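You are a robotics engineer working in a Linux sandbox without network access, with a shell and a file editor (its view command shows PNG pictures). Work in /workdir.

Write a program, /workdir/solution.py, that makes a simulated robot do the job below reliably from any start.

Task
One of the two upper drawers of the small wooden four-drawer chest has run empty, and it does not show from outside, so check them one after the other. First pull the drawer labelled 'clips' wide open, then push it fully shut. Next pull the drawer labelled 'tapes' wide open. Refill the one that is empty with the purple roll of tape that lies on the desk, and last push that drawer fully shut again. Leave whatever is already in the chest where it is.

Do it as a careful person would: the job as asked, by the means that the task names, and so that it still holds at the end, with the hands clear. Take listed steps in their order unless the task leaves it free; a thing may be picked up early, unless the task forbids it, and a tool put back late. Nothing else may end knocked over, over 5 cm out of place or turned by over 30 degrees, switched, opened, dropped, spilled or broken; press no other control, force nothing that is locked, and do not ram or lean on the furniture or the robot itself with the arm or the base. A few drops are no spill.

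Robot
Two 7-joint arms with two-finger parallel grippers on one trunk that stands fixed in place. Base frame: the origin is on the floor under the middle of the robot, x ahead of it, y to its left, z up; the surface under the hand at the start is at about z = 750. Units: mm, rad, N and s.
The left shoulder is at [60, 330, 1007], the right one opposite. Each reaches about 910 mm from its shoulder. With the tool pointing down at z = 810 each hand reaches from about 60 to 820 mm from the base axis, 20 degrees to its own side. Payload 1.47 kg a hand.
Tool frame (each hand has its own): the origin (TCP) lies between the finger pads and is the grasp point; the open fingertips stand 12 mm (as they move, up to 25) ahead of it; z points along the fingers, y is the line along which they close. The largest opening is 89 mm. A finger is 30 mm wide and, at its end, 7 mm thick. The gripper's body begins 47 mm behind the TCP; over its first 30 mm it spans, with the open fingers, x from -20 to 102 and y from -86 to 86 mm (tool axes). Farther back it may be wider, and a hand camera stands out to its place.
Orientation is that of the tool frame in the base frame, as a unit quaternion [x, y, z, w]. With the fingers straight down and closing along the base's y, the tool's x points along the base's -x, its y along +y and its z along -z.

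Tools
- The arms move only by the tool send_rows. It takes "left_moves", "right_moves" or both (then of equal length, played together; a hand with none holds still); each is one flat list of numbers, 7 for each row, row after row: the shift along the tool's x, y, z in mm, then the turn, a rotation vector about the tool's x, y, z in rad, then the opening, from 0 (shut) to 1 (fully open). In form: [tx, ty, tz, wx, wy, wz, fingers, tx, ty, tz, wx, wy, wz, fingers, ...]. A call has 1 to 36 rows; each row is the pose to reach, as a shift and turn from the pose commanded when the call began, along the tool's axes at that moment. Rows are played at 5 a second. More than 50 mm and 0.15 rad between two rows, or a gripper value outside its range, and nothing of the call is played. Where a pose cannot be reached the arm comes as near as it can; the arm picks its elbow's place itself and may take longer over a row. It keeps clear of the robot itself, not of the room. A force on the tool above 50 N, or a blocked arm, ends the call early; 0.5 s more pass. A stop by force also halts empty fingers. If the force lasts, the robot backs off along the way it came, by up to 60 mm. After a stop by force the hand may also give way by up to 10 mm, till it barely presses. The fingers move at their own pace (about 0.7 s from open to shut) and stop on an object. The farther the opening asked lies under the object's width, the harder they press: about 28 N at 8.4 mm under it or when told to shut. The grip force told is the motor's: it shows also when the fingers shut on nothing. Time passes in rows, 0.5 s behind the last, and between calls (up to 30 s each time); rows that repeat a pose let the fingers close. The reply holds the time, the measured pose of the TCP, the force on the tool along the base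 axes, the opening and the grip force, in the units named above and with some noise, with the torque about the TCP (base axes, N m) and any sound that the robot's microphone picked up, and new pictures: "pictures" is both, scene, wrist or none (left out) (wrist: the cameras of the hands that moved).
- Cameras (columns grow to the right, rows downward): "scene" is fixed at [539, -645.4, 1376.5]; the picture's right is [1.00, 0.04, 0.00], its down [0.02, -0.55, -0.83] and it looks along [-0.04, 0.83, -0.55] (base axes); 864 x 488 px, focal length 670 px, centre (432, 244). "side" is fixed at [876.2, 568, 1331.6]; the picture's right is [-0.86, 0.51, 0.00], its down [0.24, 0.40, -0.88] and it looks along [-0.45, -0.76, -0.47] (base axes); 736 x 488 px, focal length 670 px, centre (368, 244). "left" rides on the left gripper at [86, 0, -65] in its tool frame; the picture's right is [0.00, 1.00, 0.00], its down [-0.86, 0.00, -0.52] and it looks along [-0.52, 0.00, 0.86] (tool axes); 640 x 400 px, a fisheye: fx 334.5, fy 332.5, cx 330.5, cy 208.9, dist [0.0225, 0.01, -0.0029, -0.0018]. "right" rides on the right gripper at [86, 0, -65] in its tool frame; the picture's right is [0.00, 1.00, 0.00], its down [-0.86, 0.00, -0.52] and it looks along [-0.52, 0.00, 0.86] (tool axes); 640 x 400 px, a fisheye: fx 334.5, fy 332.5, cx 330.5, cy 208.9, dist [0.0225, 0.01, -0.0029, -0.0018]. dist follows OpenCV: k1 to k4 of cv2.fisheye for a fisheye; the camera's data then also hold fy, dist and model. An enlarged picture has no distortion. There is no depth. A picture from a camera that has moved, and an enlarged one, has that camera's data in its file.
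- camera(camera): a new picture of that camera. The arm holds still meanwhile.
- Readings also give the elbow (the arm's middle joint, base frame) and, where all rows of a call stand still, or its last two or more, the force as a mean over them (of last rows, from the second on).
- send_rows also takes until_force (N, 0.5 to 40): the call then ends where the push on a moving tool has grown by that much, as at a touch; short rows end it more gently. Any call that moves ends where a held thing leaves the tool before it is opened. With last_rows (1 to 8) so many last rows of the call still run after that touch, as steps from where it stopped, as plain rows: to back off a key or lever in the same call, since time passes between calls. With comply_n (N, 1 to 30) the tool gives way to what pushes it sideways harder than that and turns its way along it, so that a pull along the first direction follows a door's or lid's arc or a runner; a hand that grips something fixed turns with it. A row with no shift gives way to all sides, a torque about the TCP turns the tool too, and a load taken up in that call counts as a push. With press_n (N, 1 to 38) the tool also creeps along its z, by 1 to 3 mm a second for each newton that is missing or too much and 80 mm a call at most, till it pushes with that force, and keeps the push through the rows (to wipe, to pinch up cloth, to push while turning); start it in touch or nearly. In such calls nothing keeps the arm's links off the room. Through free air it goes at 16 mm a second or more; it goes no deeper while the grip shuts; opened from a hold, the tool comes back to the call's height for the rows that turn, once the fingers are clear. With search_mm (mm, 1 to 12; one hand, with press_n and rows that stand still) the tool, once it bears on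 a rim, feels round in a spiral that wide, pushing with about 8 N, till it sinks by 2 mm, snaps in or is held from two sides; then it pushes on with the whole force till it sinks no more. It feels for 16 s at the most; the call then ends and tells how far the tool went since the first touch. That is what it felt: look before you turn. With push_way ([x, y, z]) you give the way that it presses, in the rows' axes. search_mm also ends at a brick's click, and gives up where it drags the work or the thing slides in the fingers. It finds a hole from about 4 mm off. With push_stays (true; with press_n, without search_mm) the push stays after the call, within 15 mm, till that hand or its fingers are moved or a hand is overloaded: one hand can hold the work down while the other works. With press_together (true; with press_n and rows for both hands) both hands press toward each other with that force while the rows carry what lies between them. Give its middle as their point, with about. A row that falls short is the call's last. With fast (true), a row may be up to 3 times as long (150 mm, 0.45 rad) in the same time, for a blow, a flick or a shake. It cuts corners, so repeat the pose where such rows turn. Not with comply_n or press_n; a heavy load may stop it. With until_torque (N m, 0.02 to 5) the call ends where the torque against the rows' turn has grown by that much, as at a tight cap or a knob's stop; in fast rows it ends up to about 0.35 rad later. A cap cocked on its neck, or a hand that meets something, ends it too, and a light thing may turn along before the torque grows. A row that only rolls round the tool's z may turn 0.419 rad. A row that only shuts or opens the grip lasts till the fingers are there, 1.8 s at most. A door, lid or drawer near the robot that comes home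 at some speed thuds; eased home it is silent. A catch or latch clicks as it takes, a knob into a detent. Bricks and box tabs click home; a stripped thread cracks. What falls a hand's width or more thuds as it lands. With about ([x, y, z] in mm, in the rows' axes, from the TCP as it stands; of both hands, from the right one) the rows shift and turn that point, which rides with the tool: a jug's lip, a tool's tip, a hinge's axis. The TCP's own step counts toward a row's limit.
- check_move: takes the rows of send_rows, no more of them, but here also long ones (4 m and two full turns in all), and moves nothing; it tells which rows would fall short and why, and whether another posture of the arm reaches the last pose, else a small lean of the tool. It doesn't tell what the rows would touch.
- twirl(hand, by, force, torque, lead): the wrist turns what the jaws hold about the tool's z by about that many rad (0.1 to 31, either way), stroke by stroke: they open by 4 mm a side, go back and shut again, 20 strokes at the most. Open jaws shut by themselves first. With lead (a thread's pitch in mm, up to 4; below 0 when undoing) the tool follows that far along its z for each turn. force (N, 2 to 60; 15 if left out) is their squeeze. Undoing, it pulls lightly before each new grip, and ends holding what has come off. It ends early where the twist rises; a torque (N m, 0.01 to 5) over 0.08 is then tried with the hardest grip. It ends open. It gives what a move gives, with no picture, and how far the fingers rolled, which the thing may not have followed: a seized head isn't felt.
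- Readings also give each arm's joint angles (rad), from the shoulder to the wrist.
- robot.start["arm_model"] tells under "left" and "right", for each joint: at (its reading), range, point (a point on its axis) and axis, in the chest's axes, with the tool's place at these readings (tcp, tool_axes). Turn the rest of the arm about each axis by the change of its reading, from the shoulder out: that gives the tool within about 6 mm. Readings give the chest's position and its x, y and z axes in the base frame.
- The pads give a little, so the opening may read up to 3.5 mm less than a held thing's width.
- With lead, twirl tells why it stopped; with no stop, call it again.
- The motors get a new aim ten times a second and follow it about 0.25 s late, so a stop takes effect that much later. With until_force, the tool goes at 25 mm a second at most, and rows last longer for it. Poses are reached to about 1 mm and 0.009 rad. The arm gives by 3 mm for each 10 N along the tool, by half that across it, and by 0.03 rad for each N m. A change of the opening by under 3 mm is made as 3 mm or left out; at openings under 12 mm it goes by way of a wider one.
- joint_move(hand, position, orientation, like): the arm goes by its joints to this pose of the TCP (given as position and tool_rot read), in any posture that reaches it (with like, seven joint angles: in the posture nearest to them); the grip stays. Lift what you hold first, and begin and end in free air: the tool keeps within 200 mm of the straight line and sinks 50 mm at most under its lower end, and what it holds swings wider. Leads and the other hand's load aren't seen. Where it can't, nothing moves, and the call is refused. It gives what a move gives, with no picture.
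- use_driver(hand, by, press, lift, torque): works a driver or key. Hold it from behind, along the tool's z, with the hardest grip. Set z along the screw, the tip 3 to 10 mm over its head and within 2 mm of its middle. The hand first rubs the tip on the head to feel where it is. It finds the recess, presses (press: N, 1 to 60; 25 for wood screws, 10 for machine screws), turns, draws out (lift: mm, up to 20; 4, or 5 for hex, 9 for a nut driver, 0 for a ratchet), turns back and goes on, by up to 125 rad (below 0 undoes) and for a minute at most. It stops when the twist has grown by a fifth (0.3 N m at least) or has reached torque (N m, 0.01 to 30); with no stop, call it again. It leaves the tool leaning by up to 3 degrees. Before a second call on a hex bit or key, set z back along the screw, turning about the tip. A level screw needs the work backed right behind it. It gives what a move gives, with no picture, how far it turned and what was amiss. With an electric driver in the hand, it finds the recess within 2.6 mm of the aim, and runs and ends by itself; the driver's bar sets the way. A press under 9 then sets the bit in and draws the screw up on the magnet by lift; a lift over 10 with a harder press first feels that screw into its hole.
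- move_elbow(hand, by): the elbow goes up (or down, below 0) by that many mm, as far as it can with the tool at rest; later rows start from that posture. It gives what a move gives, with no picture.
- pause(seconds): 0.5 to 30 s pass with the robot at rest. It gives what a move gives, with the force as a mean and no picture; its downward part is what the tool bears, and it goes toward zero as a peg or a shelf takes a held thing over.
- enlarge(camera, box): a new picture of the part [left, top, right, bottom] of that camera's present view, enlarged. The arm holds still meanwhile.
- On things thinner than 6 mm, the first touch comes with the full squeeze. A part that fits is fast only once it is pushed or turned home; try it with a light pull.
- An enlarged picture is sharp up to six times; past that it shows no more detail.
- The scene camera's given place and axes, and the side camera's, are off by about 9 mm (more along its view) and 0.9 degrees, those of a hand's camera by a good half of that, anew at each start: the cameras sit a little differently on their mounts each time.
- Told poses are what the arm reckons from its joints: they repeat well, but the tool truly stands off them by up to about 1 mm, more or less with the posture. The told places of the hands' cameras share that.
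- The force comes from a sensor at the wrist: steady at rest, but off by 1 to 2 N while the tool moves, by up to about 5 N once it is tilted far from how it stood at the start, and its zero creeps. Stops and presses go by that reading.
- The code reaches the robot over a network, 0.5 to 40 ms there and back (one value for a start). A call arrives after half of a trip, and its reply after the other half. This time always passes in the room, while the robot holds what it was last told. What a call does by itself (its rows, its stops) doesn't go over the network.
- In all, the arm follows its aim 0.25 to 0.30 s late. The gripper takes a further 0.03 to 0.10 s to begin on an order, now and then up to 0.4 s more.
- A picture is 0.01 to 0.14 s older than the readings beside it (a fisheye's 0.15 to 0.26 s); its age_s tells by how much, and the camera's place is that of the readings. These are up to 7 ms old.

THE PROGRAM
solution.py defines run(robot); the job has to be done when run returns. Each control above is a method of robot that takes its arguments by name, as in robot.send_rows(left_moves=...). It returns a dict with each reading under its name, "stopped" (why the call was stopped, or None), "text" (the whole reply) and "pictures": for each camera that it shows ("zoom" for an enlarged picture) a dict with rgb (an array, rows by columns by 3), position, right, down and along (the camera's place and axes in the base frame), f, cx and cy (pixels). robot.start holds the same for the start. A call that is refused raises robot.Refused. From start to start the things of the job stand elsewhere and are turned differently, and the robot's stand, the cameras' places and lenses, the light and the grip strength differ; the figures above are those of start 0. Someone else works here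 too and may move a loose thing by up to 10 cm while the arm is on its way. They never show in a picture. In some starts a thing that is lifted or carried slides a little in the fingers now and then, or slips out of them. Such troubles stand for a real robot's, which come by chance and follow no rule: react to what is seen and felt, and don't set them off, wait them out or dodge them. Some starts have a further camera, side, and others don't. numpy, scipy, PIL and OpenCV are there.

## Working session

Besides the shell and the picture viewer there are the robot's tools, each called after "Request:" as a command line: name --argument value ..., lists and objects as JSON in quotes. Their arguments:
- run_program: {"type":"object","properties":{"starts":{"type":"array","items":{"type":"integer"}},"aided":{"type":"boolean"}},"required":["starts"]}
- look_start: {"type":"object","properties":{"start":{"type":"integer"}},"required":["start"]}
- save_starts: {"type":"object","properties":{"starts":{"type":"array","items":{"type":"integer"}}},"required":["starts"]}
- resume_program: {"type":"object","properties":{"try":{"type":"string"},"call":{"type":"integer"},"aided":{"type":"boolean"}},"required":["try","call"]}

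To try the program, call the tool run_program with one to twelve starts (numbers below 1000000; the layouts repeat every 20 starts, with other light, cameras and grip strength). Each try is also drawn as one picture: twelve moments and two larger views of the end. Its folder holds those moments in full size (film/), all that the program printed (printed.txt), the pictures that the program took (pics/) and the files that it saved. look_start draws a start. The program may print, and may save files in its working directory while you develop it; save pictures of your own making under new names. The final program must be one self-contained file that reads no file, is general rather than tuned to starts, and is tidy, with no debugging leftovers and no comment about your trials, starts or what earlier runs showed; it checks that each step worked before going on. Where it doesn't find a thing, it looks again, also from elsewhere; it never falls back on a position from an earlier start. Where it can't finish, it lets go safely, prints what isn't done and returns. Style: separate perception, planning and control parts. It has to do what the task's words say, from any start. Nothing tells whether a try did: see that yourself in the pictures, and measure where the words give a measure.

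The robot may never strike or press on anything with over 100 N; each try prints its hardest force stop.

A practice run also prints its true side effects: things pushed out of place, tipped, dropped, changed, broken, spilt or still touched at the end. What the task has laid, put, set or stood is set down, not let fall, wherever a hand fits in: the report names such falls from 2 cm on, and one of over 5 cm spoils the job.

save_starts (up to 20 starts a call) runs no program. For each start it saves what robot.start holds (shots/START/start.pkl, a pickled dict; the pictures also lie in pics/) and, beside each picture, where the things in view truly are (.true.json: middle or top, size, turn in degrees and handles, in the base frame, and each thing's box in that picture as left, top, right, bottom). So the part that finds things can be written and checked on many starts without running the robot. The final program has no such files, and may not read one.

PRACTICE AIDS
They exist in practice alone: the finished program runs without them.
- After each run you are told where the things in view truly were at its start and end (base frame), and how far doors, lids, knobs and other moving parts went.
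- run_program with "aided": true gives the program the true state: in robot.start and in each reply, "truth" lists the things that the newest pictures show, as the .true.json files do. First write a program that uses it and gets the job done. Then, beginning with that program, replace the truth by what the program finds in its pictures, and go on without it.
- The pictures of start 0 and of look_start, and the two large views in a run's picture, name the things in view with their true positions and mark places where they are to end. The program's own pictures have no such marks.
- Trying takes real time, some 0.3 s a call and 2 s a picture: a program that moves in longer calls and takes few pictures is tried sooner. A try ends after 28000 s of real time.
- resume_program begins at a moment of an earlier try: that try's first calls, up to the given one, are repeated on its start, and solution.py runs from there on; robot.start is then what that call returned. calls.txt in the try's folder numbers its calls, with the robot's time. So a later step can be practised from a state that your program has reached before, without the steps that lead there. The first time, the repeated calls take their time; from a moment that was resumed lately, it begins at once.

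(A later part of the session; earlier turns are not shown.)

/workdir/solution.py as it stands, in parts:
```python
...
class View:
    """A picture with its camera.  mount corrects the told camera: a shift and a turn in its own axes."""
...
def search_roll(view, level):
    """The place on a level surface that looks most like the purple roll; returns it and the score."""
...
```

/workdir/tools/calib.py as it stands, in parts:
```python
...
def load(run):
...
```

Request:
run_program --starts '[300,301,302,303,304,305,306,307,308,309]' --aided false

```text
start 300: the program ran to its end; ended at 105 s after 73 calls; force stops 0; side effects: none; picture: runs/017_start300/film.png
truly, at the start (base frame, mm): 'clips' drawer middle [751.0, -140.0, 817.0], slid to 0.0 (shut 0.0, open 90.0); 'tapes' drawer middle [751.0, -71.0, 817.0], slid to 0.0 (shut 0.0, open 90.0); plum washi tape middle [445.0, 101.0, 758.0], turned 88.0 degrees; 'tapes' drawer top [759.0, -71.0, 805.0], turned -90.0 degrees
truly, at the end (base frame, mm): 'clips' drawer middle [755.0, -140.0, 817.0], slid to 0.0 (shut 0.0, open 90.0); 'tapes' drawer middle [755.0, -71.0, 817.0], slid to -0.0 (shut 0.0, open 90.0); plum washi tape middle [752.0, -71.0, 813.0], turned 55.0 degrees; 'tapes' drawer top [763.0, -71.0, 805.0], turned -90.0 degrees; rose pen cap middle [352.0, 740.0, 756.0], turned -90.0 degrees; rose brush pen middle [428.0, 740.0, 755.0], turned -90.0 degrees
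truly, parts that move: 'clips' drawer slides from 0 (shut) to 90 (open) mm: 0 at the start, 0 to 90 on the way, 0 at the end; 'tapes' drawer slides from 0 (shut) to 90 (open) mm: 0 at the start, 0 to 90 on the way, -0 at the end; 'spare' drawer slides from 0 (shut) to 90 (open) mm: 0 at the start, 0 to 0 on the way, 0 at the end; label printer's power key slides from 0 (shut) to 2 (open) mm: -0 at the start, -0 to -0 on the way, -0 at the end; 'erasers' drawer slides from 0 (shut) to 90 (open) mm: 0 at the start, 0 to 0 on the way, 0 at the end; print key slides from 0 (shut) to 2 (open) mm: -0 at the start, -0 to -0 on the way, -0 at the end; cassette flap turns from 0 (shut) to 110 (open) degrees: -0 at the start, -0 to -0 on the way, -0 at the end; binder clip lever turns from 0 (shut) to 67 (open) degrees: -0 at the start, -0 to -0 on the way, -0 at the end
Done.

start 301: the program ran to its end; ended at 103 s after 73 calls; force stops 0; side effects: none; picture: runs/017_start301/film.png
truly, at the start (base frame, mm): 'clips' drawer middle [751.0, -140.0, 817.0], slid to 0.0 (shut 0.0, open 90.0); 'tapes' drawer middle [751.0, -71.0, 817.0], slid to 0.0 (shut 0.0, open 90.0); plum washi tape middle [464.0, 154.0, 758.0], turned 170.0 degrees; bookmark ribbon middle [719.0, 311.0, 751.0], its own corners [[752.0, 316.0, 756.0], [750.0, 324.0, 756.0], [686.0, 306.0, 750.0], [689.0, 298.0, 750.0]], 100% lying open
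truly, at the end (base frame, mm): 'clips' drawer middle [754.0, -140.0, 817.0], slid to 0.1 (shut 0.0, open 90.0); 'tapes' drawer middle [754.0, -71.0, 817.0], slid to 0.0 (shut 0.0, open 90.0); plum washi tape middle [750.0, -72.0, 813.0], turned 134.0 degrees; rose pen cap middle [352.0, 740.0, 756.0], turned -90.0 degrees; rose brush pen middle [428.0, 740.0, 755.0], turned -90.0 degrees
truly, parts that move: 'clips' drawer slides from 0 (shut) to 90 (open) mm: 0 at the start, 0 to 90 on the way, 0.1 at the end; 'tapes' drawer slides from 0 (shut) to 90 (open) mm: 0 at the start, 0 to 90 on the way, 0 at the end; 'spare' drawer slides from 0 (shut) to 90 (open) mm: 0 at the start, 0 to 0 on the way, 0 at the end; label printer's power key slides from 0 (shut) to 2 (open) mm: -0 at the start, -0 to -0 on the way, -0 at the end; 'erasers' drawer slides from 0 (shut) to 90 (open) mm: 0 at the start, 0 to 0 on the way, 0 at the end; print key slides from 0 (shut) to 2 (open) mm: -0 at the start, -0 to -0 on the way, -0 at the end; cassette flap turns from 0 (shut) to 110 (open) degrees: -0 at the start, -0 to -0 on the way, -0 at the end; binder clip lever turns from 0 (shut) to 67 (open) degrees: -0 at the start, -0 to -0 on the way, -0 at the end
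Done.

start 302: the program ran to its end; ended at 127 s after 96 calls; force stops 0; side effects: none; picture: runs/017_start302/film.png
truly, at the start (base frame, mm): 'clips' drawer middle [701.0, -139.0, 817.0], slid to 0.0 (shut 0.0, open 90.0); 'tapes' drawer middle [701.0, -70.0, 817.0], slid to 0.0 (shut 0.0, open 90.0); plum washi tape middle [381.0, 113.0, 758.0], turned -97.0 degrees; 'tapes' drawer top [709.0, -70.0, 805.0], turned -90.0 degrees; eraser middle [500.0, -250.0, 756.0], turned -90.0 degrees
truly, at the end (base frame, mm): 'clips' drawer middle [703.0, -140.0, 817.0], slid to 0.0 (shut 0.0, open 90.0); 'tapes' drawer middle [703.0, -71.0, 817.0], slid to -0.0 (shut 0.0, open 90.0); plum washi tape middle [698.0, -73.0, 813.0], turned -136.0 degrees; 'tapes' drawer top [710.0, -71.0, 805.0], turned -89.0 degrees; rose pen cap middle [302.0, 740.0, 756.0], turned -90.0 degrees; rose brush pen middle [378.0, 740.0, 755.0], turned -90.0 degrees
truly, parts that move: 'clips' drawer slides from 0 (shut) to 90 (open) mm: 0 at the start, 0 to 90 on the way, 0 at the end; 'tapes' drawer slides from 0 (shut) to 90 (open) mm: 0 at the start, 0 to 90 on the way, -0 at the end; 'spare' drawer slides from 0 (shut) to 90 (open) mm: 0 at the start, 0 to 0 on the way, 0 at the end; label printer's power key slides from 0 (shut) to 2 (open) mm: -0 at the start, -0 to -0 on the way, -0 at the end; 'erasers' drawer slides from 0 (shut) to 90 (open) mm: 0 at the start, 0 to 0 on the way, 0 at the end; print key slides from 0 (shut) to 2 (open) mm: -0 at the start, -0 to -0 on the way, -0 at the end; cassette flap turns from 0 (shut) to 110 (open) degrees: -0 at the start, -0 to -0 on the way, -0 at the end; binder clip lever turns from 0 (shut)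 to 67 (open) degrees: -0 at the start, -0 to -0 on the way, -0 at the end
Done.

start 303: the program ran to its end; ended at 132 s after 100 calls; force stops 0; side effects: none; picture: runs/017_start303/film.png
truly, at the start (base frame, mm): 'clips' drawer middle [701.0, -89.0, 817.0], slid to 0.0 (shut 0.0, open 90.0); 'tapes' drawer middle [701.0, -20.0, 817.0], slid to 0.0 (shut 0.0, open 90.0); plum washi tape middle [557.0, -32.0, 758.0], turned -140.0 degrees; eraser middle [500.0, -200.0, 756.0], turned -90.0 degrees
truly, at the end (base frame, mm): 'clips' drawer middle [706.0, -90.0, 817.0], slid to 0.0 (shut 0.0, open 90.0); 'tapes' drawer middle [706.0, -21.0, 817.0], slid to -0.0 (shut 0.0, open 90.0); plum washi tape middle [705.0, -20.0, 813.0], turned -168.0 degrees; rose pen cap middle [302.0, 790.0, 756.0], turned -90.0 degrees; rose brush pen middle [378.0, 790.0, 755.0], turned -90.0 degrees
truly, parts that move: 'clips' drawer slides from 0 (shut) to 90 (open) mm: 0 at the start, 0 to 90 on the way, 0 at the end; 'tapes' drawer slides from 0 (shut) to 90 (open) mm: 0 at the start, 0 to 90 on the way, -0 at the end; 'spare' drawer slides from 0 (shut) to 90 (open) mm: 0 at the start, 0 to 0 on the way, 0 at the end; label printer's power key slides from 0 (shut) to 2 (open) mm: -0 at the start, -0 to -0 on the way, -0 at the end; 'erasers' drawer slides from 0 (shut) to 90 (open) mm: 0 at the start, 0 to 0 on the way, 0 at the end; print key slides from 0 (shut) to 2 (open) mm: -0 at the start, -0 to -0 on the way, -0 at the end; cassette flap turns from 0 (shut) to 110 (open) degrees: -0 at the start, -0 to -0 on the way, -0 at the end; binder clip lever turns from 0 (shut) to 67 (open) degrees: -0 at the start, -0 to -0 on the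 way, -0 at the end
Done.

start 304: the program ran to its end; ended at 145 s after 106 calls; force stops 0; side effects: none; picture: runs/017_start304/film.png
truly, at the start (base frame, mm): 'clips' drawer middle [751.0, -139.0, 817.0], slid to 0.0 (shut 0.0, open 90.0); 'tapes' drawer middle [751.0, -70.0, 817.0], slid to 0.0 (shut 0.0, open 90.0); plum washi tape middle [538.0, 185.0, 758.0], turned 161.0 degrees; 'tapes' drawer top [759.0, -70.0, 805.0], turned -90.0 degrees; eraser middle [550.0, -250.0, 756.0], turned -90.0 degrees
truly, at the end (base frame, mm): 'clips' drawer middle [755.0, -140.0, 817.0], slid to 0.0 (shut 0.0, open 90.0); 'tapes' drawer middle [754.0, -71.0, 817.0], slid to -0.0 (shut 0.0, open 90.0); plum washi tape middle [750.0, -71.0, 813.0], turned 128.0 degrees; 'tapes' drawer top [762.0, -71.0, 805.0], turned -90.0 degrees; rose pen cap middle [352.0, 740.0, 756.0], turned -90.0 degrees; rose brush pen middle [428.0, 740.0, 755.0], turned -90.0 degrees
truly, parts that move: 'clips' drawer slides from 0 (shut) to 90 (open) mm: 0 at the start, 0 to 90 on the way, 0 at the end; 'tapes' drawer slides from 0 (shut) to 90 (open) mm: 0 at the start, 0 to 90 on the way, -0 at the end; 'spare' drawer slides from 0 (shut) to 90 (open) mm: 0 at the start, 0 to 0 on the way, 0 at the end; label printer's power key slides from 0 (shut) to 2 (open) mm: -0 at the start, -0 to -0 on the way, -0 at the end; 'erasers' drawer slides from 0 (shut) to 90 (open) mm: 0 at the start, 0 to 0.1 on the way, 0.1 at the end; print key slides from 0 (shut) to 2 (open) mm: -0 at the start, -0 to -0 on the way, -0 at the end; cassette flap turns from 0 (shut) to 110 (open) degrees: -0 at the start, -0 to -0 on the way, -0 at the end; planner cover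 turns from 0 (shut) to 180 (open) degrees: 177.9 at the start, 177.9 to 177.9 on the way, 177.9 at the end
Done.

start 305: the program ran to its end; ended at 102 s after 73 calls; force stops 0; side effects: none; picture: runs/017_start305/film.png
truly, at the start (base frame, mm): 'clips' drawer middle [701.0, -90.0, 817.0], slid to 0.0 (shut 0.0, open 90.0); 'tapes' drawer middle [701.0, -21.0, 817.0], slid to 0.0 (shut 0.0, open 90.0); plum washi tape middle [510.0, 186.0, 758.0], turned 96.0 degrees; eraser middle [500.0, -200.0, 756.0], turned -90.0 degrees
truly, at the end (base frame, mm): 'clips' drawer middle [705.0, -89.0, 817.0], slid to 0.1 (shut 0.0, open 90.0); 'tapes' drawer middle [705.0, -20.0, 817.0], slid to -0.0 (shut 0.0, open 90.0); plum washi tape middle [702.0, -20.0, 813.0], turned 62.0 degrees; rose pen cap middle [302.0, 790.0, 756.0], turned -90.0 degrees; rose brush pen middle [378.0, 790.0, 755.0], turned -90.0 degrees
truly, parts that move: 'clips' drawer slides from 0 (shut) to 90 (open) mm: 0 at the start, 0 to 90 on the way, 0.1 at the end; 'tapes' drawer slides from 0 (shut) to 90 (open) mm: 0 at the start, 0 to 90 on the way, -0 at the end; 'spare' drawer slides from 0 (shut) to 90 (open) mm: 0 at the start, 0 to 0.1 on the way, 0.1 at the end; label printer's power key slides from 0 (shut) to 2 (open) mm: -0 at the start, -0 to -0 on the way, -0 at the end; 'erasers' drawer slides from 0 (shut) to 90 (open) mm: 0 at the start, 0 to 0 on the way, 0 at the end; print key slides from 0 (shut) to 2 (open) mm: -0 at the start, -0 to -0 on the way, -0 at the end; cassette flap turns from 0 (shut) to 110 (open) degrees: -0 at the start, -0 to -0 on the way, -0 at the end; binder clip lever turns from 0 (shut) to 67 (open) degrees: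 -0 at the start, -0 to -0 on the way, -0 at the end
Done.

start 306: the program ran to its end; ended at 129 s after 92 calls; force stops 0; side effects: none; picture: runs/017_start306/film.png
truly, at the start (base frame, mm): 'clips' drawer middle [751.0, -90.0, 817.0], slid to 0.0 (shut 0.0, open 90.0); 'tapes' drawer middle [751.0, -21.0, 817.0], slid to 0.0 (shut 0.0, open 90.0); plum washi tape middle [430.0, 217.0, 758.0], turned 63.0 degrees; 'tapes' drawer top [759.0, -21.0, 805.0], turned -90.0 degrees; eraser middle [550.0, -200.0, 756.0], turned -90.0 degrees; misspelt label middle [695.0, -240.0, 750.0], turned -66.0 degrees; label printer's power key middle [766.0, -234.0, 788.0], slid to -0.0 (shut 0.0, open 2.0); print key middle [766.0, -282.0, 788.0], slid to -0.0 (shut 0.0, open 2.0)
truly, at the end (base frame, mm): 'clips' drawer middle [755.0, -90.0, 817.0], slid to 0.1 (shut 0.0, open 90.0); 'tapes' drawer middle [754.0, -21.0, 817.0], slid to 0.0 (shut 0.0, open 90.0); plum washi tape middle [749.0, -20.0, 813.0], turned 33.0 degrees; 'tapes' drawer top [762.0, -21.0, 805.0], turned -90.0 degrees; rose pen cap middle [352.0, 790.0, 756.0], turned -90.0 degrees; rose brush pen middle [428.0, 790.0, 755.0], turned -90.0 degrees
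truly, parts that move: 'clips' drawer slides from 0 (shut) to 90 (open) mm: 0 at the start, 0 to 90 on the way, 0.1 at the end; 'tapes' drawer slides from 0 (shut) to 90 (open) mm: 0 at the start, 0 to 89.7 on the way, 0 at the end; label printer's power key slides from 0 (shut) to 2 (open) mm: -0 at the start, -0 to -0 on the way, -0 at the end; print key slides from 0 (shut) to 2 (open) mm: -0 at the start, -0 to -0 on the way, -0 at the end; 'spare' drawer slides from 0 (shut) to 90 (open) mm: 0 at the start, 0 to 0 on the way, 0 at the end; 'erasers' drawer slides from 0 (shut) to 90 (open) mm: 0 at the start, 0 to 0 on the way, 0 at the end; cassette flap turns from 0 (shut) to 110 (open) degrees: -0 at the start, -0 to -0 on the way, -0 at the end; binder clip lever turns from 0 (shut) to 67 (open) degrees: -0 at the start, -0 to -0 on the way, -0 at the end
Done.

start 307: the program ran to its end; ended at 119 s after 88 calls; force stops 0; side effects: none; picture: runs/017_start307/film.png
truly, at the start (base frame, mm): 'clips' drawer middle [751.0, -140.0, 817.0], slid to 0.0 (shut 0.0, open 90.0); 'tapes' drawer middle [751.0, -71.0, 817.0], slid to 0.0 (shut 0.0, open 90.0); plum washi tape middle [402.0, 202.0, 758.0], turned 26.0 degrees; 'tapes' drawer top [759.0, -71.0, 805.0], turned -90.0 degrees; eraser middle [550.0, -250.0, 756.0], turned -90.0 degrees; misspelt label middle [695.0, -290.0, 750.0], turned -66.0 degrees; small drawer chest middle [761.0, -105.0, 799.0], turned -90.0 degrees
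truly, at the end (base frame, mm): 'clips' drawer middle [757.0, -140.0, 817.0], slid to 0.0 (shut 0.0, open 90.0); 'tapes' drawer middle [757.0, -71.0, 817.0], slid to -0.0 (shut 0.0, open 90.0); plum washi tape middle [754.0, -71.0, 813.0], turned -10.0 degrees; 'tapes' drawer top [764.0, -71.0, 805.0], turned -90.0 degrees; rose pen cap middle [352.0, 740.0, 756.0], turned -90.0 degrees; rose brush pen middle [428.0, 740.0, 755.0], turned -90.0 degrees
truly, parts that move: 'clips' drawer slides from 0 (shut) to 90 (open) mm: 0 at the start, 0 to 90 on the way, 0 at the end; 'tapes' drawer slides from 0 (shut) to 90 (open) mm: 0 at the start, 0 to 90 on the way, -0 at the end; 'spare' drawer slides from 0 (shut) to 90 (open) mm: 0 at the start, 0 to 0 on the way, 0 at the end; label printer's power key slides from 0 (shut) to 2 (open) mm: -0 at the start, -0 to -0 on the way, -0 at the end; 'erasers' drawer slides from 0 (shut) to 90 (open) mm: 0 at the start, 0 to 0.1 on the way, 0 at the end; print key slides from 0 (shut) to 2 (open) mm: -0 at the start, -0 to -0 on the way, -0 at the end; cassette flap turns from 0 (shut) to 110 (open) degrees: -0 at the start, -0 to -0 on the way, -0 at the end; binder clip lever turns from 0 (shut) to 67 (open) degrees: -0 at the start, -0 to 32.9 on the way, 32.9 at the end
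Done.

start 308: the program ran to its end; ended at 104 s after 73 calls; force stops 0; side effects: none; picture: runs/017_start308/film.png
truly, at the start (base frame, mm): 'clips' drawer middle [701.0, -140.0, 817.0], slid to 0.0 (shut 0.0, open 90.0); 'tapes' drawer middle [701.0, -71.0, 817.0], slid to 0.0 (shut 0.0, open 90.0); plum washi tape middle [350.0, 265.0, 758.0], turned 54.0 degrees; 'tapes' drawer top [709.0, -71.0, 805.0], turned -90.0 degrees; eraser middle [500.0, -250.0, 756.0], turned -90.0 degrees; misspelt label middle [645.0, -290.0, 750.0], turned -66.0 degrees; label printer's power key middle [716.0, -284.0, 788.0], slid to -0.0 (shut 0.0, open 2.0); small drawer chest middle [711.0, -105.0, 799.0], turned -90.0 degrees; 'spare' drawer middle [701.0, -140.0, 770.0], slid to 0.0 (shut 0.0, open 90.0); print key middle [716.0, -332.0, 788.0], slid to -0.0 (shut 0.0, open 2.0)
truly, at the end (base frame, mm): 'clips' drawer middle [705.0, -141.0, 817.0], slid to 0.0 (shut 0.0, open 90.0); 'tapes' drawer middle [704.0, -72.0, 817.0], slid to -0.0 (shut 0.0, open 90.0); plum washi tape middle [702.0, -72.0, 813.0], turned -38.0 degrees; 'tapes' drawer top [711.0, -72.0, 805.0], turned -89.0 degrees; rose pen cap middle [302.0, 740.0, 756.0], turned -90.0 degrees; rose brush pen middle [378.0, 740.0, 755.0], turned -90.0 degrees
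truly, parts that move: 'clips' drawer slides from 0 (shut) to 90 (open) mm: 0 at the start, 0 to 90 on the way, 0 at the end; 'tapes' drawer slides from 0 (shut) to 90 (open) mm: 0 at the start, 0 to 89.9 on the way, -0 at the end; label printer's power key slides from 0 (shut) to 2 (open) mm: -0 at the start, -0 to -0 on the way, -0 at the end; 'spare' drawer slides from 0 (shut) to 90 (open) mm: 0 at the start, 0 to 0 on the way, 0 at the end; print key slides from 0 (shut) to 2 (open) mm: -0 at the start, -0 to -0 on the way, -0 at the end; 'erasers' drawer slides from 0 (shut) to 90 (open) mm: 0 at the start, 0 to 0 on the way, 0 at the end; cassette flap turns from 0 (shut) to 110 (open) degrees: -0 at the start, -0 to -0 on the way, -0 at the end; binder clip lever turns from 0 (shut) to 67 (open) degrees: -0 at the start, -0 to -0 on the way, -0 at the end
Done.

start 309: the program ran to its end; ended at 170 s after 125 calls; force stops 0; side effects: none; picture: runs/017_start309/film.png
truly, at the start (base frame, mm): 'clips' drawer middle [701.0, -139.0, 817.0], slid to 0.0 (shut 0.0, open 90.0); 'tapes' drawer middle [701.0, -70.0, 817.0], slid to 0.0 (shut 0.0, open 90.0); plum washi tape middle [448.0, 284.0, 758.0], turned 52.0 degrees; 'tapes' drawer top [709.0, -70.0, 805.0], turned -90.0 degrees; eraser middle [500.0, -250.0, 756.0], turned -90.0 degrees
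truly, at the end (base frame, mm): 'clips' drawer middle [705.0, -139.0, 817.0], slid to 0.0 (shut 0.0, open 90.0); 'tapes' drawer middle [706.0, -70.0, 817.0], slid to 0.0 (shut 0.0, open 90.0); plum washi tape middle [702.0, -71.0, 813.0], turned 36.0 degrees; 'tapes' drawer top [713.0, -70.0, 805.0], turned -90.0 degrees; rose pen cap middle [302.0, 740.0, 756.0], turned -90.0 degrees; rose brush pen middle [378.0, 740.0, 755.0], turned -90.0 degrees
truly, parts that move: 'clips' drawer slides from 0 (shut) to 90 (open) mm: 0 at the start, 0 to 90 on the way, 0 at the end; 'tapes' drawer slides from 0 (shut) to 90 (open) mm: 0 at the start, 0 to 90 on the way, 0 at the end; 'spare' drawer slides from 0 (shut) to 90 (open) mm: 0 at the start, 0 to 0.1 on the way, 0.1 at the end; label printer's power key slides from 0 (shut) to 2 (open) mm: -0 at the start, -0 to -0 on the way, -0 at the end; 'erasers' drawer slides from 0 (shut) to 90 (open) mm: 0 at the start, 0 to 0 on the way, 0 at the end; print key slides from 0 (shut) to 2 (open) mm: -0 at the start, -0 to -0 on the way, -0 at the end; cassette flap turns from 0 (shut) to 110 (open) degrees: -0 at the start, -0 to -0 on the way, -0 at the end; planner cover turns from 0 (shut) to 180 (open) degrees: 177.9 at the start, 177.9 to 177.9 on the way, 177.9 at the end
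Done.
```

Request:
run_program --starts '[310,311,312,313,314,315,316,317,318,319]' --aided false

```text
start 310: the program ran to its end; ended at 102 s after 73 calls; force stops 0; side effects: none; picture: runs/018_start310/film.png
truly, at the start (base frame, mm): 'clips' drawer middle [701.0, -90.0, 817.0], slid to 0.0 (shut 0.0, open 90.0); 'tapes' drawer middle [701.0, -21.0, 817.0], slid to 0.0 (shut 0.0, open 90.0); plum washi tape middle [419.0, -19.0, 758.0], turned 143.0 degrees; eraser middle [500.0, -200.0, 756.0], turned -90.0 degrees
truly, at the end (base frame, mm): 'clips' drawer middle [706.0, -90.0, 817.0], slid to 0.0 (shut 0.0, open 90.0); 'tapes' drawer middle [706.0, -21.0, 817.0], slid to -0.0 (shut 0.0, open 90.0); plum washi tape middle [704.0, -19.0, 813.0], turned 118.0 degrees; rose pen cap middle [302.0, 790.0, 756.0], turned -90.0 degrees; rose brush pen middle [378.0, 790.0, 755.0], turned -90.0 degrees
truly, parts that move: 'clips' drawer slides from 0 (shut) to 90 (open) mm: 0 at the start, 0 to 90 on the way, 0 at the end; 'tapes' drawer slides from 0 (shut) to 90 (open) mm: 0 at the start, 0 to 90 on the way, -0 at the end; 'spare' drawer slides from 0 (shut) to 90 (open) mm: 0 at the start, 0 to 0 on the way, 0 at the end; label printer's power key slides from 0 (shut) to 2 (open) mm: -0 at the start, -0 to -0 on the way, -0 at the end; 'erasers' drawer slides from 0 (shut) to 90 (open) mm: 0 at the start, 0 to 0 on the way, 0 at the end; print key slides from 0 (shut) to 2 (open) mm: -0 at the start, -0 to -0 on the way, -0 at the end; cassette flap turns from 0 (shut) to 110 (open) degrees: -0 at the start, -0 to -0 on the way, -0 at the end; binder clip lever turns from 0 (shut) to 67 (open) degrees: -0 at the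 start, -0 to -0 on the way, -0 at the end
Done.

start 311: the program ran to its end; ended at 148 s after 106 calls; force stops 0; side effects: none; picture: runs/018_start311/film.png
truly, at the start (base frame, mm): 'clips' drawer middle [751.0, -140.0, 817.0], slid to 0.0 (shut 0.0, open 90.0); 'tapes' drawer middle [751.0, -71.0, 817.0], slid to 0.0 (shut 0.0, open 90.0); plum washi tape middle [524.0, 292.0, 758.0], turned -157.0 degrees; 'tapes' drawer top [759.0, -71.0, 805.0], turned -90.0 degrees; eraser middle [550.0, -250.0, 756.0], turned -90.0 degrees; misspelt label middle [695.0, -290.0, 750.0], turned -66.0 degrees
truly, at the end (base frame, mm): 'clips' drawer middle [756.0, -140.0, 817.0], slid to 0.0 (shut 0.0, open 90.0); 'tapes' drawer middle [756.0, -71.0, 817.0], slid to -0.0 (shut 0.0, open 90.0); plum washi tape middle [752.0, -72.0, 813.0], turned 169.0 degrees; 'tapes' drawer top [763.0, -71.0, 805.0], turned -90.0 degrees; rose pen cap middle [352.0, 740.0, 756.0], turned -90.0 degrees; rose brush pen middle [428.0, 740.0, 755.0], turned -90.0 degrees
truly, parts that move: 'clips' drawer slides from 0 (shut) to 90 (open) mm: 0 at the start, 0 to 90 on the way, 0 at the end; 'tapes' drawer slides from 0 (shut) to 90 (open) mm: 0 at the start, 0 to 90 on the way, -0 at the end; 'spare' drawer slides from 0 (shut) to 90 (open) mm: 0 at the start, 0 to 0 on the way, 0 at the end; label printer's power key slides from 0 (shut) to 2 (open) mm: -0 at the start, -0 to -0 on the way, -0 at the end; 'erasers' drawer slides from 0 (shut) to 90 (open) mm: 0 at the start, 0 to 0 on the way, 0 at the end; print key slides from 0 (shut) to 2 (open) mm: -0 at the start, -0 to -0 on the way, -0 at the end; cassette flap turns from 0 (shut) to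 110 (open) degrees: -0 at the start, -0 to -0 on the way, -0 at the end; planner cover turns from 0 (shut) to 180 (open) degrees: 177.9 at the start, 177.9 to 177.9 on the way, 177.9 at the end
Done.

start 312: the program ran to its end; ended at 147 s after 106 calls; force stops 0; side effects: none; picture: runs/018_start312/film.png
truly, at the start (base frame, mm): 'clips' drawer middle [701.0, -140.0, 817.0], slid to 0.0 (shut 0.0, open 90.0); 'tapes' drawer middle [701.0, -71.0, 817.0], slid to 0.0 (shut 0.0, open 90.0); plum washi tape middle [430.0, 303.0, 758.0], turned -115.0 degrees; 'tapes' drawer top [709.0, -71.0, 805.0], turned -90.0 degrees; eraser middle [500.0, -250.0, 756.0], turned -90.0 degrees
truly, at the end (base frame, mm): 'clips' drawer middle [708.0, -140.0, 817.0], slid to 0.0 (shut 0.0, open 90.0); 'tapes' drawer middle [708.0, -71.0, 817.0], slid to -0.0 (shut 0.0, open 90.0); plum washi tape middle [707.0, -70.0, 813.0], turned -142.0 degrees; 'tapes' drawer top [716.0, -71.0, 805.0], turned -90.0 degrees; rose pen cap middle [302.0, 740.0, 756.0], turned -90.0 degrees; rose brush pen middle [378.0, 740.0, 755.0], turned -90.0 degrees
truly, parts that move: 'clips' drawer slides from 0 (shut) to 90 (open) mm: 0 at the start, 0 to 90 on the way, 0 at the end; 'tapes' drawer slides from 0 (shut) to 90 (open) mm: 0 at the start, 0 to 89.9 on the way, -0 at the end; 'spare' drawer slides from 0 (shut) to 90 (open) mm: 0 at the start, 0 to 0 on the way, 0 at the end; label printer's power key slides from 0 (shut) to 2 (open) mm: -0 at the start, -0 to -0 on the way, -0 at the end; 'erasers' drawer slides from 0 (shut) to 90 (open) mm: 0 at the start, 0 to 0 on the way, 0 at the end; print key slides from 0 (shut) to 2 (open) mm: -0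 at the start, -0 to -0 on the way, -0 at the end; cassette flap turns from 0 (shut) to 110 (open) degrees: -0 at the start, -0 to -0 on the way, -0 at the end; binder clip lever turns from 0 (shut) to 67 (open) degrees: 32.9 at the start, -0 to 32.9 on the way, -0 at the end
Done.

start 313: the program ran to its end; ended at 101 s after 73 calls; force stops 0; side effects: none; picture: runs/018_start313/film.png
truly, at the start (base frame, mm): 'clips' drawer middle [751.0, -190.0, 817.0], slid to 0.0 (shut 0.0, open 90.0); 'tapes' drawer middle [751.0, -121.0, 817.0], slid to 0.0 (shut 0.0, open 90.0); plum washi tape middle [464.0, 15.0, 758.0], turned -8.0 degrees; 'tapes' drawer top [759.0, -121.0, 805.0], turned -90.0 degrees
truly, at the end (base frame, mm): 'clips' drawer middle [753.0, -190.0, 817.0], slid to 0.2 (shut 0.0, open 90.0); 'tapes' drawer middle [754.0, -121.0, 817.0], slid to 0.0 (shut 0.0, open 90.0); plum washi tape middle [751.0, -120.0, 813.0], turned -34.0 degrees; 'tapes' drawer top [761.0, -121.0, 805.0], turned -90.0 degrees; rose pen cap middle [352.0, 690.0, 756.0], turned -90.0 degrees; rose brush pen middle [428.0, 690.0, 755.0], turned -90.0 degrees
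truly, parts that move: 'clips' drawer slides from 0 (shut) to 90 (open) mm: 0 at the start, 0 to 90 on the way, 0.2 at the end; 'tapes' drawer slides from 0 (shut) to 90 (open) mm: 0 at the start, 0 to 90 on the way, 0 at the end; 'spare' drawer slides from 0 (shut) to 90 (open) mm: 0 at the start, 0 to 0 on the way, 0 at the end; 'erasers' drawer slides from 0 (shut) to 90 (open) mm: 0 at the start, 0 to 0 on the way, 0 at the end; label printer's power key slides from 0 (shut) to 2 (open) mm: -0 at the start, -0 to -0 on the way, -0 at the end; print key slides from 0 (shut) to 2 (open) mm: -0 at the start, -0 to -0 on the way, -0 at the end; cassette flap turns from 0 (shut) to 110 (open) degrees: -0 at the start, -0 to -0 on the way, -0 at the end; binder clip lever turns from 0 (shut) to 67 (open) degrees: -0 at the start, -0 to -0 on the way, -0 at the end
Done.

start 314: the program ran to its end; ended at 135 s after 100 calls; force stops 0; side effects: none; picture: runs/018_start314/film.png
truly, at the start (base frame, mm): 'clips' drawer middle [751.0, -140.0, 817.0], slid to 0.0 (shut 0.0, open 90.0); 'tapes' drawer middle [751.0, -71.0, 817.0], slid to 0.0 (shut 0.0, open 90.0); plum washi tape middle [551.0, -54.0, 758.0], turned -159.0 degrees; 'tapes' drawer top [759.0, -71.0, 805.0], turned -90.0 degrees
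truly, at the end (base frame, mm): 'clips' drawer middle [754.0, -140.0, 817.0], slid to 0.0 (shut 0.0, open 90.0); 'tapes' drawer middle [754.0, -71.0, 817.0], slid to 0.0 (shut 0.0, open 90.0); plum washi tape middle [752.0, -71.0, 813.0], turned 166.0 degrees; 'tapes' drawer top [762.0, -71.0, 805.0], turned -90.0 degrees; rose pen cap middle [352.0, 740.0, 756.0], turned -90.0 degrees; rose brush pen middle [428.0, 740.0, 755.0], turned -90.0 degrees
truly, parts that move: 'clips' drawer slides from 0 (shut) to 90 (open) mm: 0 at the start, 0 to 90 on the way, 0 at the end; 'tapes' drawer slides from 0 (shut) to 90 (open) mm: 0 at the start, 0 to 90 on the way, 0 at the end; 'spare' drawer slides from 0 (shut) to 90 (open) mm: 0 at the start, 0 to 0 on the way, 0 at the end; label printer's power key slides from 0 (shut) to 2 (open) mm: -0 at the start, -0 to -0 on the way, -0 at the end; 'erasers' drawer slides from 0 (shut) to 90 (open) mm: 0 at the start, 0 to 0 on the way, 0 at the end; print key slides from 0 (shut) to 2 (open) mm: -0 at the start, -0 to -0 on the way, -0 at the end; cassette flap turns from 0 (shut) to 110 (open) degrees: -0 at the start, -0 to -0 on the way, -0 at the end; binder clip lever turns from 0 (shut) to 67 (open) degrees: -0 at the start, -0 to -0 on the way, -0 at the end
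Done.

start 315: the program ran to its end; ended at 101 s after 73 calls; force stops 0; side effects: none; picture: runs/018_start315/film.png
truly, at the start (base frame, mm): 'clips' drawer middle [751.0, -140.0, 817.0], slid to 0.0 (shut 0.0, open 90.0); 'tapes' drawer middle [751.0, -71.0, 817.0], slid to 0.0 (shut 0.0, open 90.0); plum washi tape middle [524.0, -94.0, 758.0], turned -29.0 degrees; eraser middle [550.0, -250.0, 756.0], turned -90.0 degrees
truly, at the end (base frame, mm): 'clips' drawer middle [757.0, -140.0, 817.0], slid to 0.0 (shut 0.0, open 90.0); 'tapes' drawer middle [758.0, -71.0, 817.0], slid to -0.0 (shut 0.0, open 90.0); plum washi tape middle [757.0, -71.0, 813.0], turned -72.0 degrees; rose pen cap middle [352.0, 740.0, 756.0], turned -90.0 degrees; rose brush pen middle [428.0, 740.0, 755.0], turned -90.0 degrees
truly, parts that move: 'clips' drawer slides from 0 (shut) to 90 (open) mm: 0 at the start, 0 to 89.6 on the way, 0 at the end; 'tapes' drawer slides from 0 (shut) to 90 (open) mm: 0 at the start, 0 to 90 on the way, -0 at the end; 'spare' drawer slides from 0 (shut) to 90 (open) mm: 0 at the start, 0 to 0 on the way, 0 at the end; label printer's power key slides from 0 (shut) to 2 (open) mm: -0 at the start, -0 to -0 on the way, -0 at the end; 'erasers' drawer slides from 0 (shut) to 90 (open) mm: 0 at the start, 0 to 0 on the way, 0 at the end; print key slides from 0 (shut) to 2 (open) mm: -0 at the start, -0 to -0 on the way, -0 at the end; cassette flap turns from 0 (shut) to 110 (open) degrees: -0 at the start, -0 to -0 on the way, -0 at the end; binder clip lever turns from 0 (shut) to 67 (open) degrees: -0 at the start, -0 to -0 on the way, -0 at the end
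Done.

start 316: the program ran to its end; ended at 168 s after 125 calls; force stops 0; side effects: none; picture: runs/018_start316/film.png
truly, at the start (base frame, mm): 'clips' drawer middle [801.0, -190.0, 817.0], slid to 0.0 (shut 0.0, open 90.0); 'tapes' drawer middle [801.0, -121.0, 817.0], slid to 0.0 (shut 0.0, open 90.0); plum washi tape middle [667.0, 20.0, 758.0], turned -127.0 degrees; 'tapes' drawer top [809.0, -121.0, 805.0], turned -90.0 degrees; eraser middle [600.0, -300.0, 756.0], turned -90.0 degrees
truly, at the end (base frame, mm): 'clips' drawer middle [805.0, -190.0, 817.0], slid to 0.1 (shut 0.0, open 90.0); 'tapes' drawer middle [805.0, -121.0, 817.0], slid to -0.0 (shut 0.0, open 90.0); plum washi tape middle [803.0, -122.0, 813.0], turned -173.0 degrees; 'tapes' drawer top [813.0, -121.0, 805.0], turned -90.0 degrees; rose pen cap middle [402.0, 690.0, 756.0], turned -90.0 degrees; rose brush pen middle [478.0, 690.0, 755.0], turned -90.0 degrees
truly, parts that move: 'clips' drawer slides from 0 (shut) to 90 (open) mm: 0 at the start, 0 to 90 on the way, 0.1 at the end; 'tapes' drawer slides from 0 (shut) to 90 (open) mm: 0 at the start, 0 to 90 on the way, -0 at the end; 'spare' drawer slides from 0 (shut) to 90 (open) mm: 0 at the start, 0 to 0 on the way, 0 at the end; 'erasers' drawer slides from 0 (shut) to 90 (open) mm: 0 at the start, 0 to 0 on the way, 0 at the end; label printer's power key slides from 0 (shut) to 2 (open) mm: -0 at the start, -0 to -0 on the way, -0 at the end; print key slides from 0 (shut) to 2 (open) mm: -0 at the start, -0 to -0 on the way, -0 at the end; cassette flap turns from 0 (shut) to 110 (open) degrees: -0 at the start, -0 to -0 on the way, -0 at the end; binder clip lever turns from 0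 (shut) to 68 (open) degrees: 31.4 at the start, 31.4 to 31.4 on the way, 31.4 at the end
Done.

start 317: the program ran to its end; ended at 108 s after 73 calls; force stops 0; side effects: none; picture: runs/018_start317/film.png
truly, at the start (base frame, mm): 'clips' drawer middle [751.0, -139.0, 817.0], slid to 0.0 (shut 0.0, open 90.0); 'tapes' drawer middle [751.0, -70.0, 817.0], slid to 0.0 (shut 0.0, open 90.0); plum washi tape middle [560.0, -16.0, 758.0], turned 170.0 degrees; 'tapes' drawer top [759.0, -70.0, 805.0], turned -90.0 degrees; eraser middle [550.0, -250.0, 756.0], turned -90.0 degrees; misspelt label middle [695.0, -290.0, 750.0], turned -66.0 degrees; print key middle [766.0, -332.0, 788.0], slid to -0.0 (shut 0.0, open 2.0); label printer's power key middle [766.0, -284.0, 788.0], slid to -0.0 (shut 0.0, open 2.0); label printer middle [810.0, -310.0, 768.0], turned -90.0 degrees
truly, at the end (base frame, mm): 'clips' drawer middle [754.0, -140.0, 817.0], slid to 0.1 (shut 0.0, open 90.0); 'tapes' drawer middle [754.0, -71.0, 817.0], slid to -0.0 (shut 0.0, open 90.0); plum washi tape middle [751.0, -72.0, 813.0], turned 138.0 degrees; 'tapes' drawer top [762.0, -71.0, 805.0], turned -90.0 degrees; rose pen cap middle [352.0, 740.0, 756.0], turned -90.0 degrees; rose brush pen middle [428.0, 740.0, 755.0], turned -90.0 degrees
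truly, parts that move: 'clips' drawer slides from 0 (shut) to 90 (open) mm: 0 at the start, 0 to 90 on the way, 0.1 at the end; 'tapes' drawer slides from 0 (shut) to 90 (open) mm: 0 at the start, 0 to 90 on the way, -0 at the end; print key slides from 0 (shut) to 2 (open) mm: -0 at the start, -0 to -0 on the way, -0 at the end; label printer's power key slides from 0 (shut) to 2 (open) mm: -0 at the start, -0 to -0 on the way, -0 at the end; 'spare' drawer slides from 0 (shut) to 90 (open) mm: 0 at the start, 0 to 0 on the way, 0 at the end; 'erasers' drawer slides from 0 (shut) to 90 (open) mm: 0 at the start, 0 to 0 on the way, 0 at the end; cassette flap turns from 0 (shut) to 110 (open) degrees: -0 at the start, -0 to -0 on the way, -0 at the end; binder clip lever turns from 0 (shut) to 67 (open) degrees: -0 at the start, -0 to -0 on the way, -0 at the end
Done.

start 318: the program ran to its end; ended at 238 s after 185 calls; force stops 0; side effects: none; picture: runs/018_start318/film.png
truly, at the start (base frame, mm): 'clips' drawer middle [801.0, -90.0, 817.0], slid to 0.0 (shut 0.0, open 90.0); 'tapes' drawer middle [801.0, -21.0, 817.0], slid to 0.0 (shut 0.0, open 90.0); plum washi tape middle [620.0, 329.0, 758.0], turned -63.0 degrees
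truly, at the end (base frame, mm): 'clips' drawer middle [807.0, -91.0, 817.0], slid to 0.0 (shut 0.0, open 90.0); 'tapes' drawer middle [808.0, -22.0, 817.0], slid to -0.0 (shut 0.0, open 90.0); plum washi tape middle [806.0, -22.0, 813.0], turned -123.0 degrees; rose pen cap middle [402.0, 790.0, 756.0], turned -90.0 degrees; rose brush pen middle [478.0, 790.0, 755.0], turned -90.0 degrees
truly, parts that move: 'clips' drawer slides from 0 (shut) to 90 (open) mm: 0 at the start, 0 to 90 on the way, 0 at the end; 'tapes' drawer slides from 0 (shut) to 90 (open) mm: 0 at the start, 0 to 90 on the way, -0 at the end; 'spare' drawer slides from 0 (shut) to 90 (open) mm: 0 at the start, 0 to 0 on the way, 0 at the end; label printer's power key slides from 0 (shut) to 2 (open) mm: -0 at the start, -0 to -0 on the way, -0 at the end; 'erasers' drawer slides from 0 (shut) to 90 (open) mm: 0 at the start, 0 to 0 on the way, 0 at the end; print key slides from 0 (shut) to 2 (open) mm: -0 at the start, -0 to -0 on the way, -0 at the end; cassette flap turns from 0 (shut) to 110 (open) degrees: -0 at the start, -0 to -0 on the way, -0 at the end; planner cover turns from 0 (shut) to 180 (open) degrees: 177.9 at the start, 177.9 to 177.9 on the way, 177.9 at the end
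Done.

start 319: the program ran to its end; ended at 102 s after 73 calls; force stops 0; side effects: none; picture: runs/018_start319/film.png
truly, at the start (base frame, mm): 'clips' drawer middle [751.0, -140.0, 817.0], slid to 0.0 (shut 0.0, open 90.0); 'tapes' drawer middle [751.0, -71.0, 817.0], slid to 0.0 (shut 0.0, open 90.0); plum washi tape middle [429.0, 20.0, 758.0], turned 20.0 degrees; 'tapes' drawer top [759.0, -71.0, 805.0], turned -90.0 degrees; eraser middle [550.0, -250.0, 756.0], turned -90.0 degrees
truly, at the end (base frame, mm): 'clips' drawer middle [754.0, -140.0, 817.0], slid to 0.1 (shut 0.0, open 90.0); 'tapes' drawer middle [754.0, -71.0, 817.0], slid to 0.0 (shut 0.0, open 90.0); plum washi tape middle [751.0, -70.0, 813.0], turned -10.0 degrees; 'tapes' drawer top [762.0, -71.0, 805.0], turned -90.0 degrees; rose pen cap middle [352.0, 740.0, 756.0], turned -90.0 degrees; rose brush pen middle [428.0, 740.0, 755.0], turned -90.0 degrees
truly, parts that move: 'clips' drawer slides from 0 (shut) to 90 (open) mm: 0 at the start, 0 to 89.8 on the way, 0.1 at the end; 'tapes' drawer slides from 0 (shut) to 90 (open) mm: 0 at the start, 0 to 90 on the way, 0 at the end; 'spare' drawer slides from 0 (shut) to 90 (open) mm: 0 at the start, 0 to 0 on the way, 0 at the end; label printer's power key slides from 0 (shut) to 2 (open) mm: -0 at the start, -0 to -0 on the way, -0 at the end; 'erasers' drawer slides from 0 (shut) to 90 (open) mm: 0 at the start, 0 to 0 on the way, 0 at the end; print key slides from 0 (shut) to 2 (open) mm: -0 at the start, -0 to -0 on the way, -0 at the end; cassette flap turns from 0 (shut) to 110 (open) degrees: -0 at the start, -0 to -0 on the way, -0 at the end; binder clip lever turns from 0 (shut) to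 67 (open) degrees: -0 at the start, -0 to -0 on the way, -0 at the end
Done.
```

Request:
save_starts --starts '[307]'

```text
shots/307: start.pkl, pics/000_scene.true.json, pics/000_right.true.json, pics/000_left.true.json, pics/000_side.true.json
```

View /workdir/runs/017_start307/film.png

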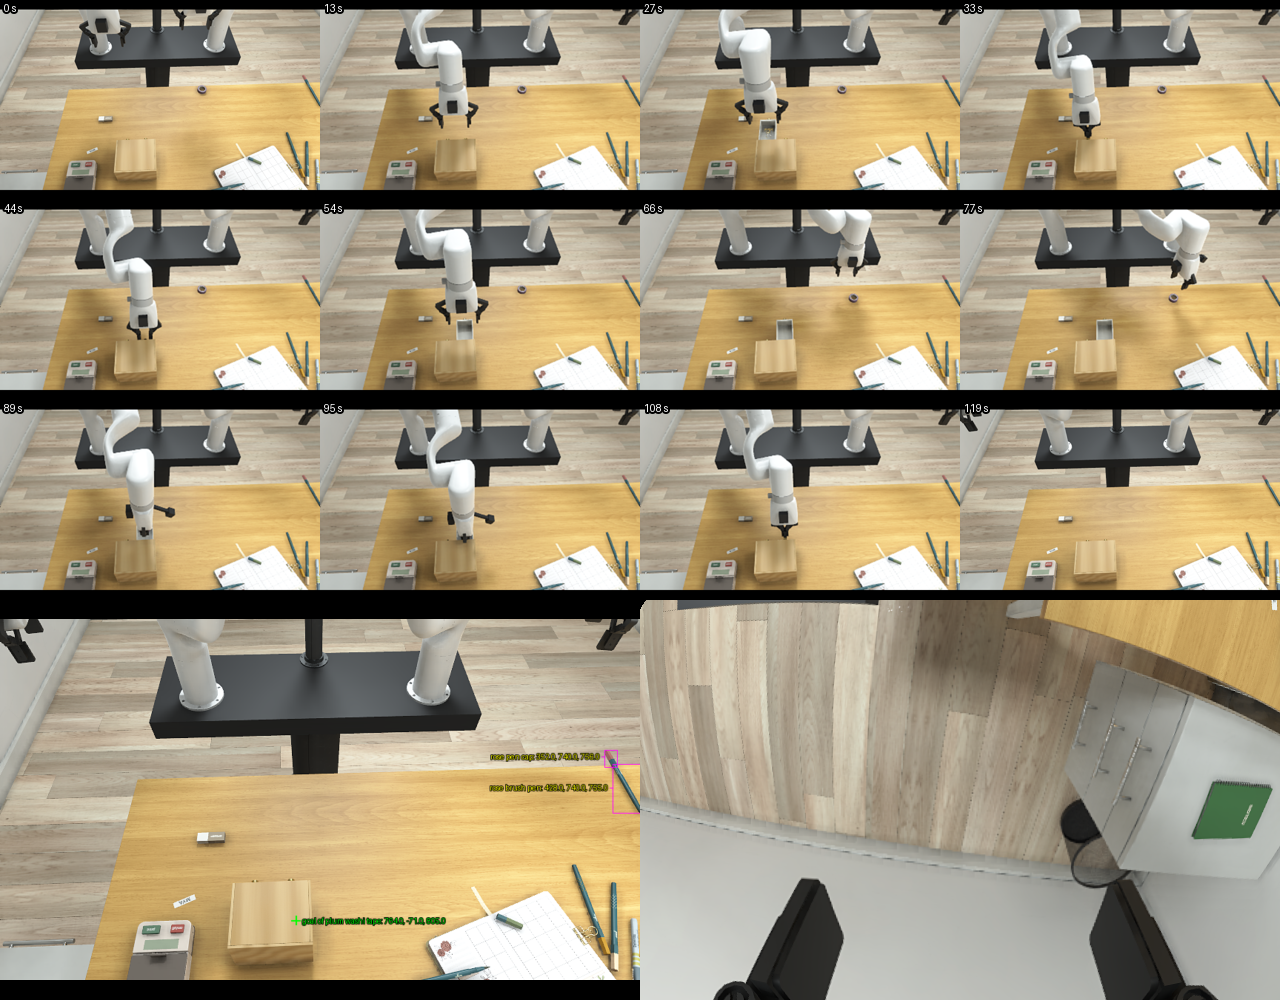

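```bash
cd /workdir && python3 - <<'E'
import json,glob
for f in sorted(glob.glob('shots/307/pics/*.true.json')):
    d=json.load(open(f)); d=d if isinstance(d,list) else d.get('things',d)
    for t in d:
        if 'clip' in t['name'] and 'drawer' not in t['name']: print(f[-20:],{k:t[k] for k in t if k in('name','centre','now','top')})
E
ls runs/018_start318 runs/018_start318/pics | head -20; cat runs/018_start318/pics/$(ls runs/018_start318/pics | grep json | sed -n 8p); head -5 runs/018_start318/calls.txt
```

```text
runs/018_start318:
calls.txt
film
film.png
pics
printed.txt
solution.py

runs/018_start318/pics:
000_left.json
000_left.png
000_right.json
000_right.png
000_scene.json
000_scene.png
000_side.json
000_side.png
007_right.json
007_right.png
008_zoom.json
{"position": [579.4, 254.4, 873.6], "right": [-0.8636, 0.504, -0.0019], "down": [0.4311, 0.7406, 0.5155], "along": [0.2612, 0.4444, -0.8569], "f": 334.5, "cx": 330.5, "cy": 208.9, "fy": 332.5, "dist": [0.0225, 0.01, -0.0029, -0.0018], "model": "fisheye", "age_s": 0.235}1 7.0 s joint_move
2 8.5 s joint_move
3 8.5 s check_move
4 10.7 s send_rows
5 11.8 s pause
```

```bash
cd /workdir && cp solution.py final_v2.py && md5sum solution.py runs/018_start318/solution.py && cat tools/ev.py && python3 - <<'E'
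import json,glob,numpy as np,cv2,sys
sys.path.insert(0,'/workdir')
from PIL import Image, ImageDraw
# contact sheets of the hand pictures of the longer tries
runs={302:17,303:17,304:17,306:17,307:17,309:17,311:18,312:18,314:18,316:18,318:18}
import solution as S
for s,r in runs.items():
    out=[]
    for f in sorted(glob.glob(f'runs/0{r}_start{s}/pics/*.json')):
        n=f.split('/')[-1][:-5]
        if n.startswith('000') or 'zoom' in n: continue
        p=json.load(open(f)); p['rgb']=np.array(Image.open(f[:-5]+'.png').convert('RGB'))
        v=S.View(p)
        roll,sc=S.search_roll(v,750.0)
        z=p['position'][2]
        out.append(f"{n[:3]}{n[4]} z{z:.0f}"+(f" ({roll.centre[0]:.0f},{roll.centre[1]:.0f})" if sc>0.45 else ""))
    print(s,' | '.join(out))
E
```

```text
b6849ded6f135b8e2b71599b6e104485  solution.py
b6849ded6f135b8e2b71599b6e104485  runs/018_start318/solution.py
import sys,re
for run in sys.argv[1:]:
    out=[]
    for l in open(run+'/trace.txt').read().split('\n'):
        if l.startswith('> '):
            n=l[2:]
            if n not in('check_drawer','read_labels','let_go','see_held','look_round','identify_drawers'): out.append({'inspect_chest':'i','pull_open':'PULL','push_shut':'PUSH','locate_roll':'loc','pick_roll':'pick','move_roll':'move','set_in_drawer':'in','clear_the_way':'clr','set_on_desk':'desk'}.get(n,n))
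        elif l.startswith('  = refine'):
            s=float(l.split()[-1])
            if s<0.75: out.append(f'[{l.split()[1][7:]} {s}]')
        elif 'stopped' in l: out.append('{'+l.split()[0]+' '+l[l.index('stopped')+8:].split('): ')[-1][:38]+'}')
        if 'heard' in l: out.append('<'+l.split()[0]+' '+l[l.index('heard')+7:][:20]+'>')
        if ' check ' in l: out.append('x')
        if 'Traceback' in l: out.append('CRASH')
    print(run[5:],' '.join(out))
302 007r z910 | 021r z986 | 033r z910 | 046r z985 | 051r z951 (382,116) | 059r z873 (386,112) | 070r z986 | 074r z953 (454,76) | 079r z952 (454,76) | 086r z873 (460,72) | 094r z944 (620,-144) | 103r z986 | 114r z910
303 007r z910 | 013r z951 (548,-30) | 020r z872 (554,-24) | 028r z879 (468,6) | 036r z952 (450,10) | 041r z910 | 053r z985 | 065r z911 | 078r z985 | 083r z952 (450,10) | 090r z872 (458,16) | 098r z942 (618,-72) | 107r z985 | 118r z910
304 007r z910 | 017l z953 (538,184) | 024l z872 (538,184) | 031l z879 | 044r z951 (480,102) | 049r z910 | 061r z984 | 073r z910 | 086r z984 | 091r z951 (480,102) | 098r z872 (480,102) | 105r z943 (658,-136) | 115r z984 | 125r z910
306 007r z909 | 021r z985 | 033r z910 | 046r z985 | 051r z951 (428,214) | 059r z872 (428,220) | 070r z984 (638,56) | 075r z951 (634,58) | 082r z871 (638,64) | 089r z943 (662,-82) | 099r z985 | 110r z910
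307 007r z910 | 021r z986 | 033r z911 | 046r z986 | 051r z952 (402,202) | 058r z872 | 064r z951 (458,248) | 069r z952 (456,248) | 076r z872 (454,246) | 084r z943 (658,-138) | 094r z986 | 104r z911
309 007r z910 | 017l z952 (444,282) | 024l z874 (446,282) | 031l z880 | 044r z952 (396,184) | 049r z910 | 062r z985 | 073r z910 | 086r z986 | 091r z952 (396,184) | 098r z872 (390,178) | 109r z985 (596,10) | 114r z951 (596,10) | 121r z872 (588,6) | 128r z943 (608,-142) | 137r z985 | 147r z911
311 007r z910 | 017l z952 (522,290) | 024l z873 (522,290) | 032l z879 (470,146) | 044r z952 (464,130) | 049r z911 | 062r z985 | 074r z911 | 087r z985 | 092r z952 (464,130) | 099r z872 (464,134) | 106r z943 (662,-130) | 116r z985 | 126r z911
312 007r z910 | 017l z952 (434,296) | 024l z874 (440,304) | 032l z881 (408,198) | 044r z953 (386,190) | 049r z912 | 062r z986 | 073r z910 | 086r z986 | 091r z953 (386,190) | 098r z872 (392,182) | 106r z943 (622,-136) | 115r z986 | 126r z910
314 007r z910 | 013r z952 (546,-58) | 020r z871 (548,-52) | 027r z878 (516,-26) | 036r z951 (508,-18) | 041r z911 | 053r z984 | 065r z910 | 079r z985 | 083r z951 (508,-18) | 090r z871 (508,-12) | 098r z942 (658,-128) | 107r z984 | 118r z910
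316 007r z909 (664,16) | 017l z952 (664,20) | 024l z872 (666,18) | 032l z878 | 044r z951 (544,40) | 049r z910 | 062r z984 | 074r z910 | 087r z984 | 092r z951 (544,40) | 099r z872 (544,44) | 110r z985 | 114r z951 (588,10) | 121r z871 (590,14) | 128r z942 (712,-182) | 137r z985 | 147r z910
318 007r z910 | 018l z952 (624,324) | 025l z874 (626,328) | 032l z880 | 044r z953 (472,108) | 049r z911 | 062r z986 | 073r z911 | 086r z986 | 091r z952 (472,108) | 101r z873 (478,116) | 112r z985 | 117r z953 (636,12) | 121r z986 | 132r z911 (664,-82) | 137r z952 (668,-86) | 141r z953 (666,-82) | 148r z873 (670,-78) | 155r z879 (564,-88) | 163r z912 | 175r z986 | 179r z953 (548,-82) | 188r z873 (554,-78) | 195r z945 (720,-74) | 203r z986 | 213r z912
```

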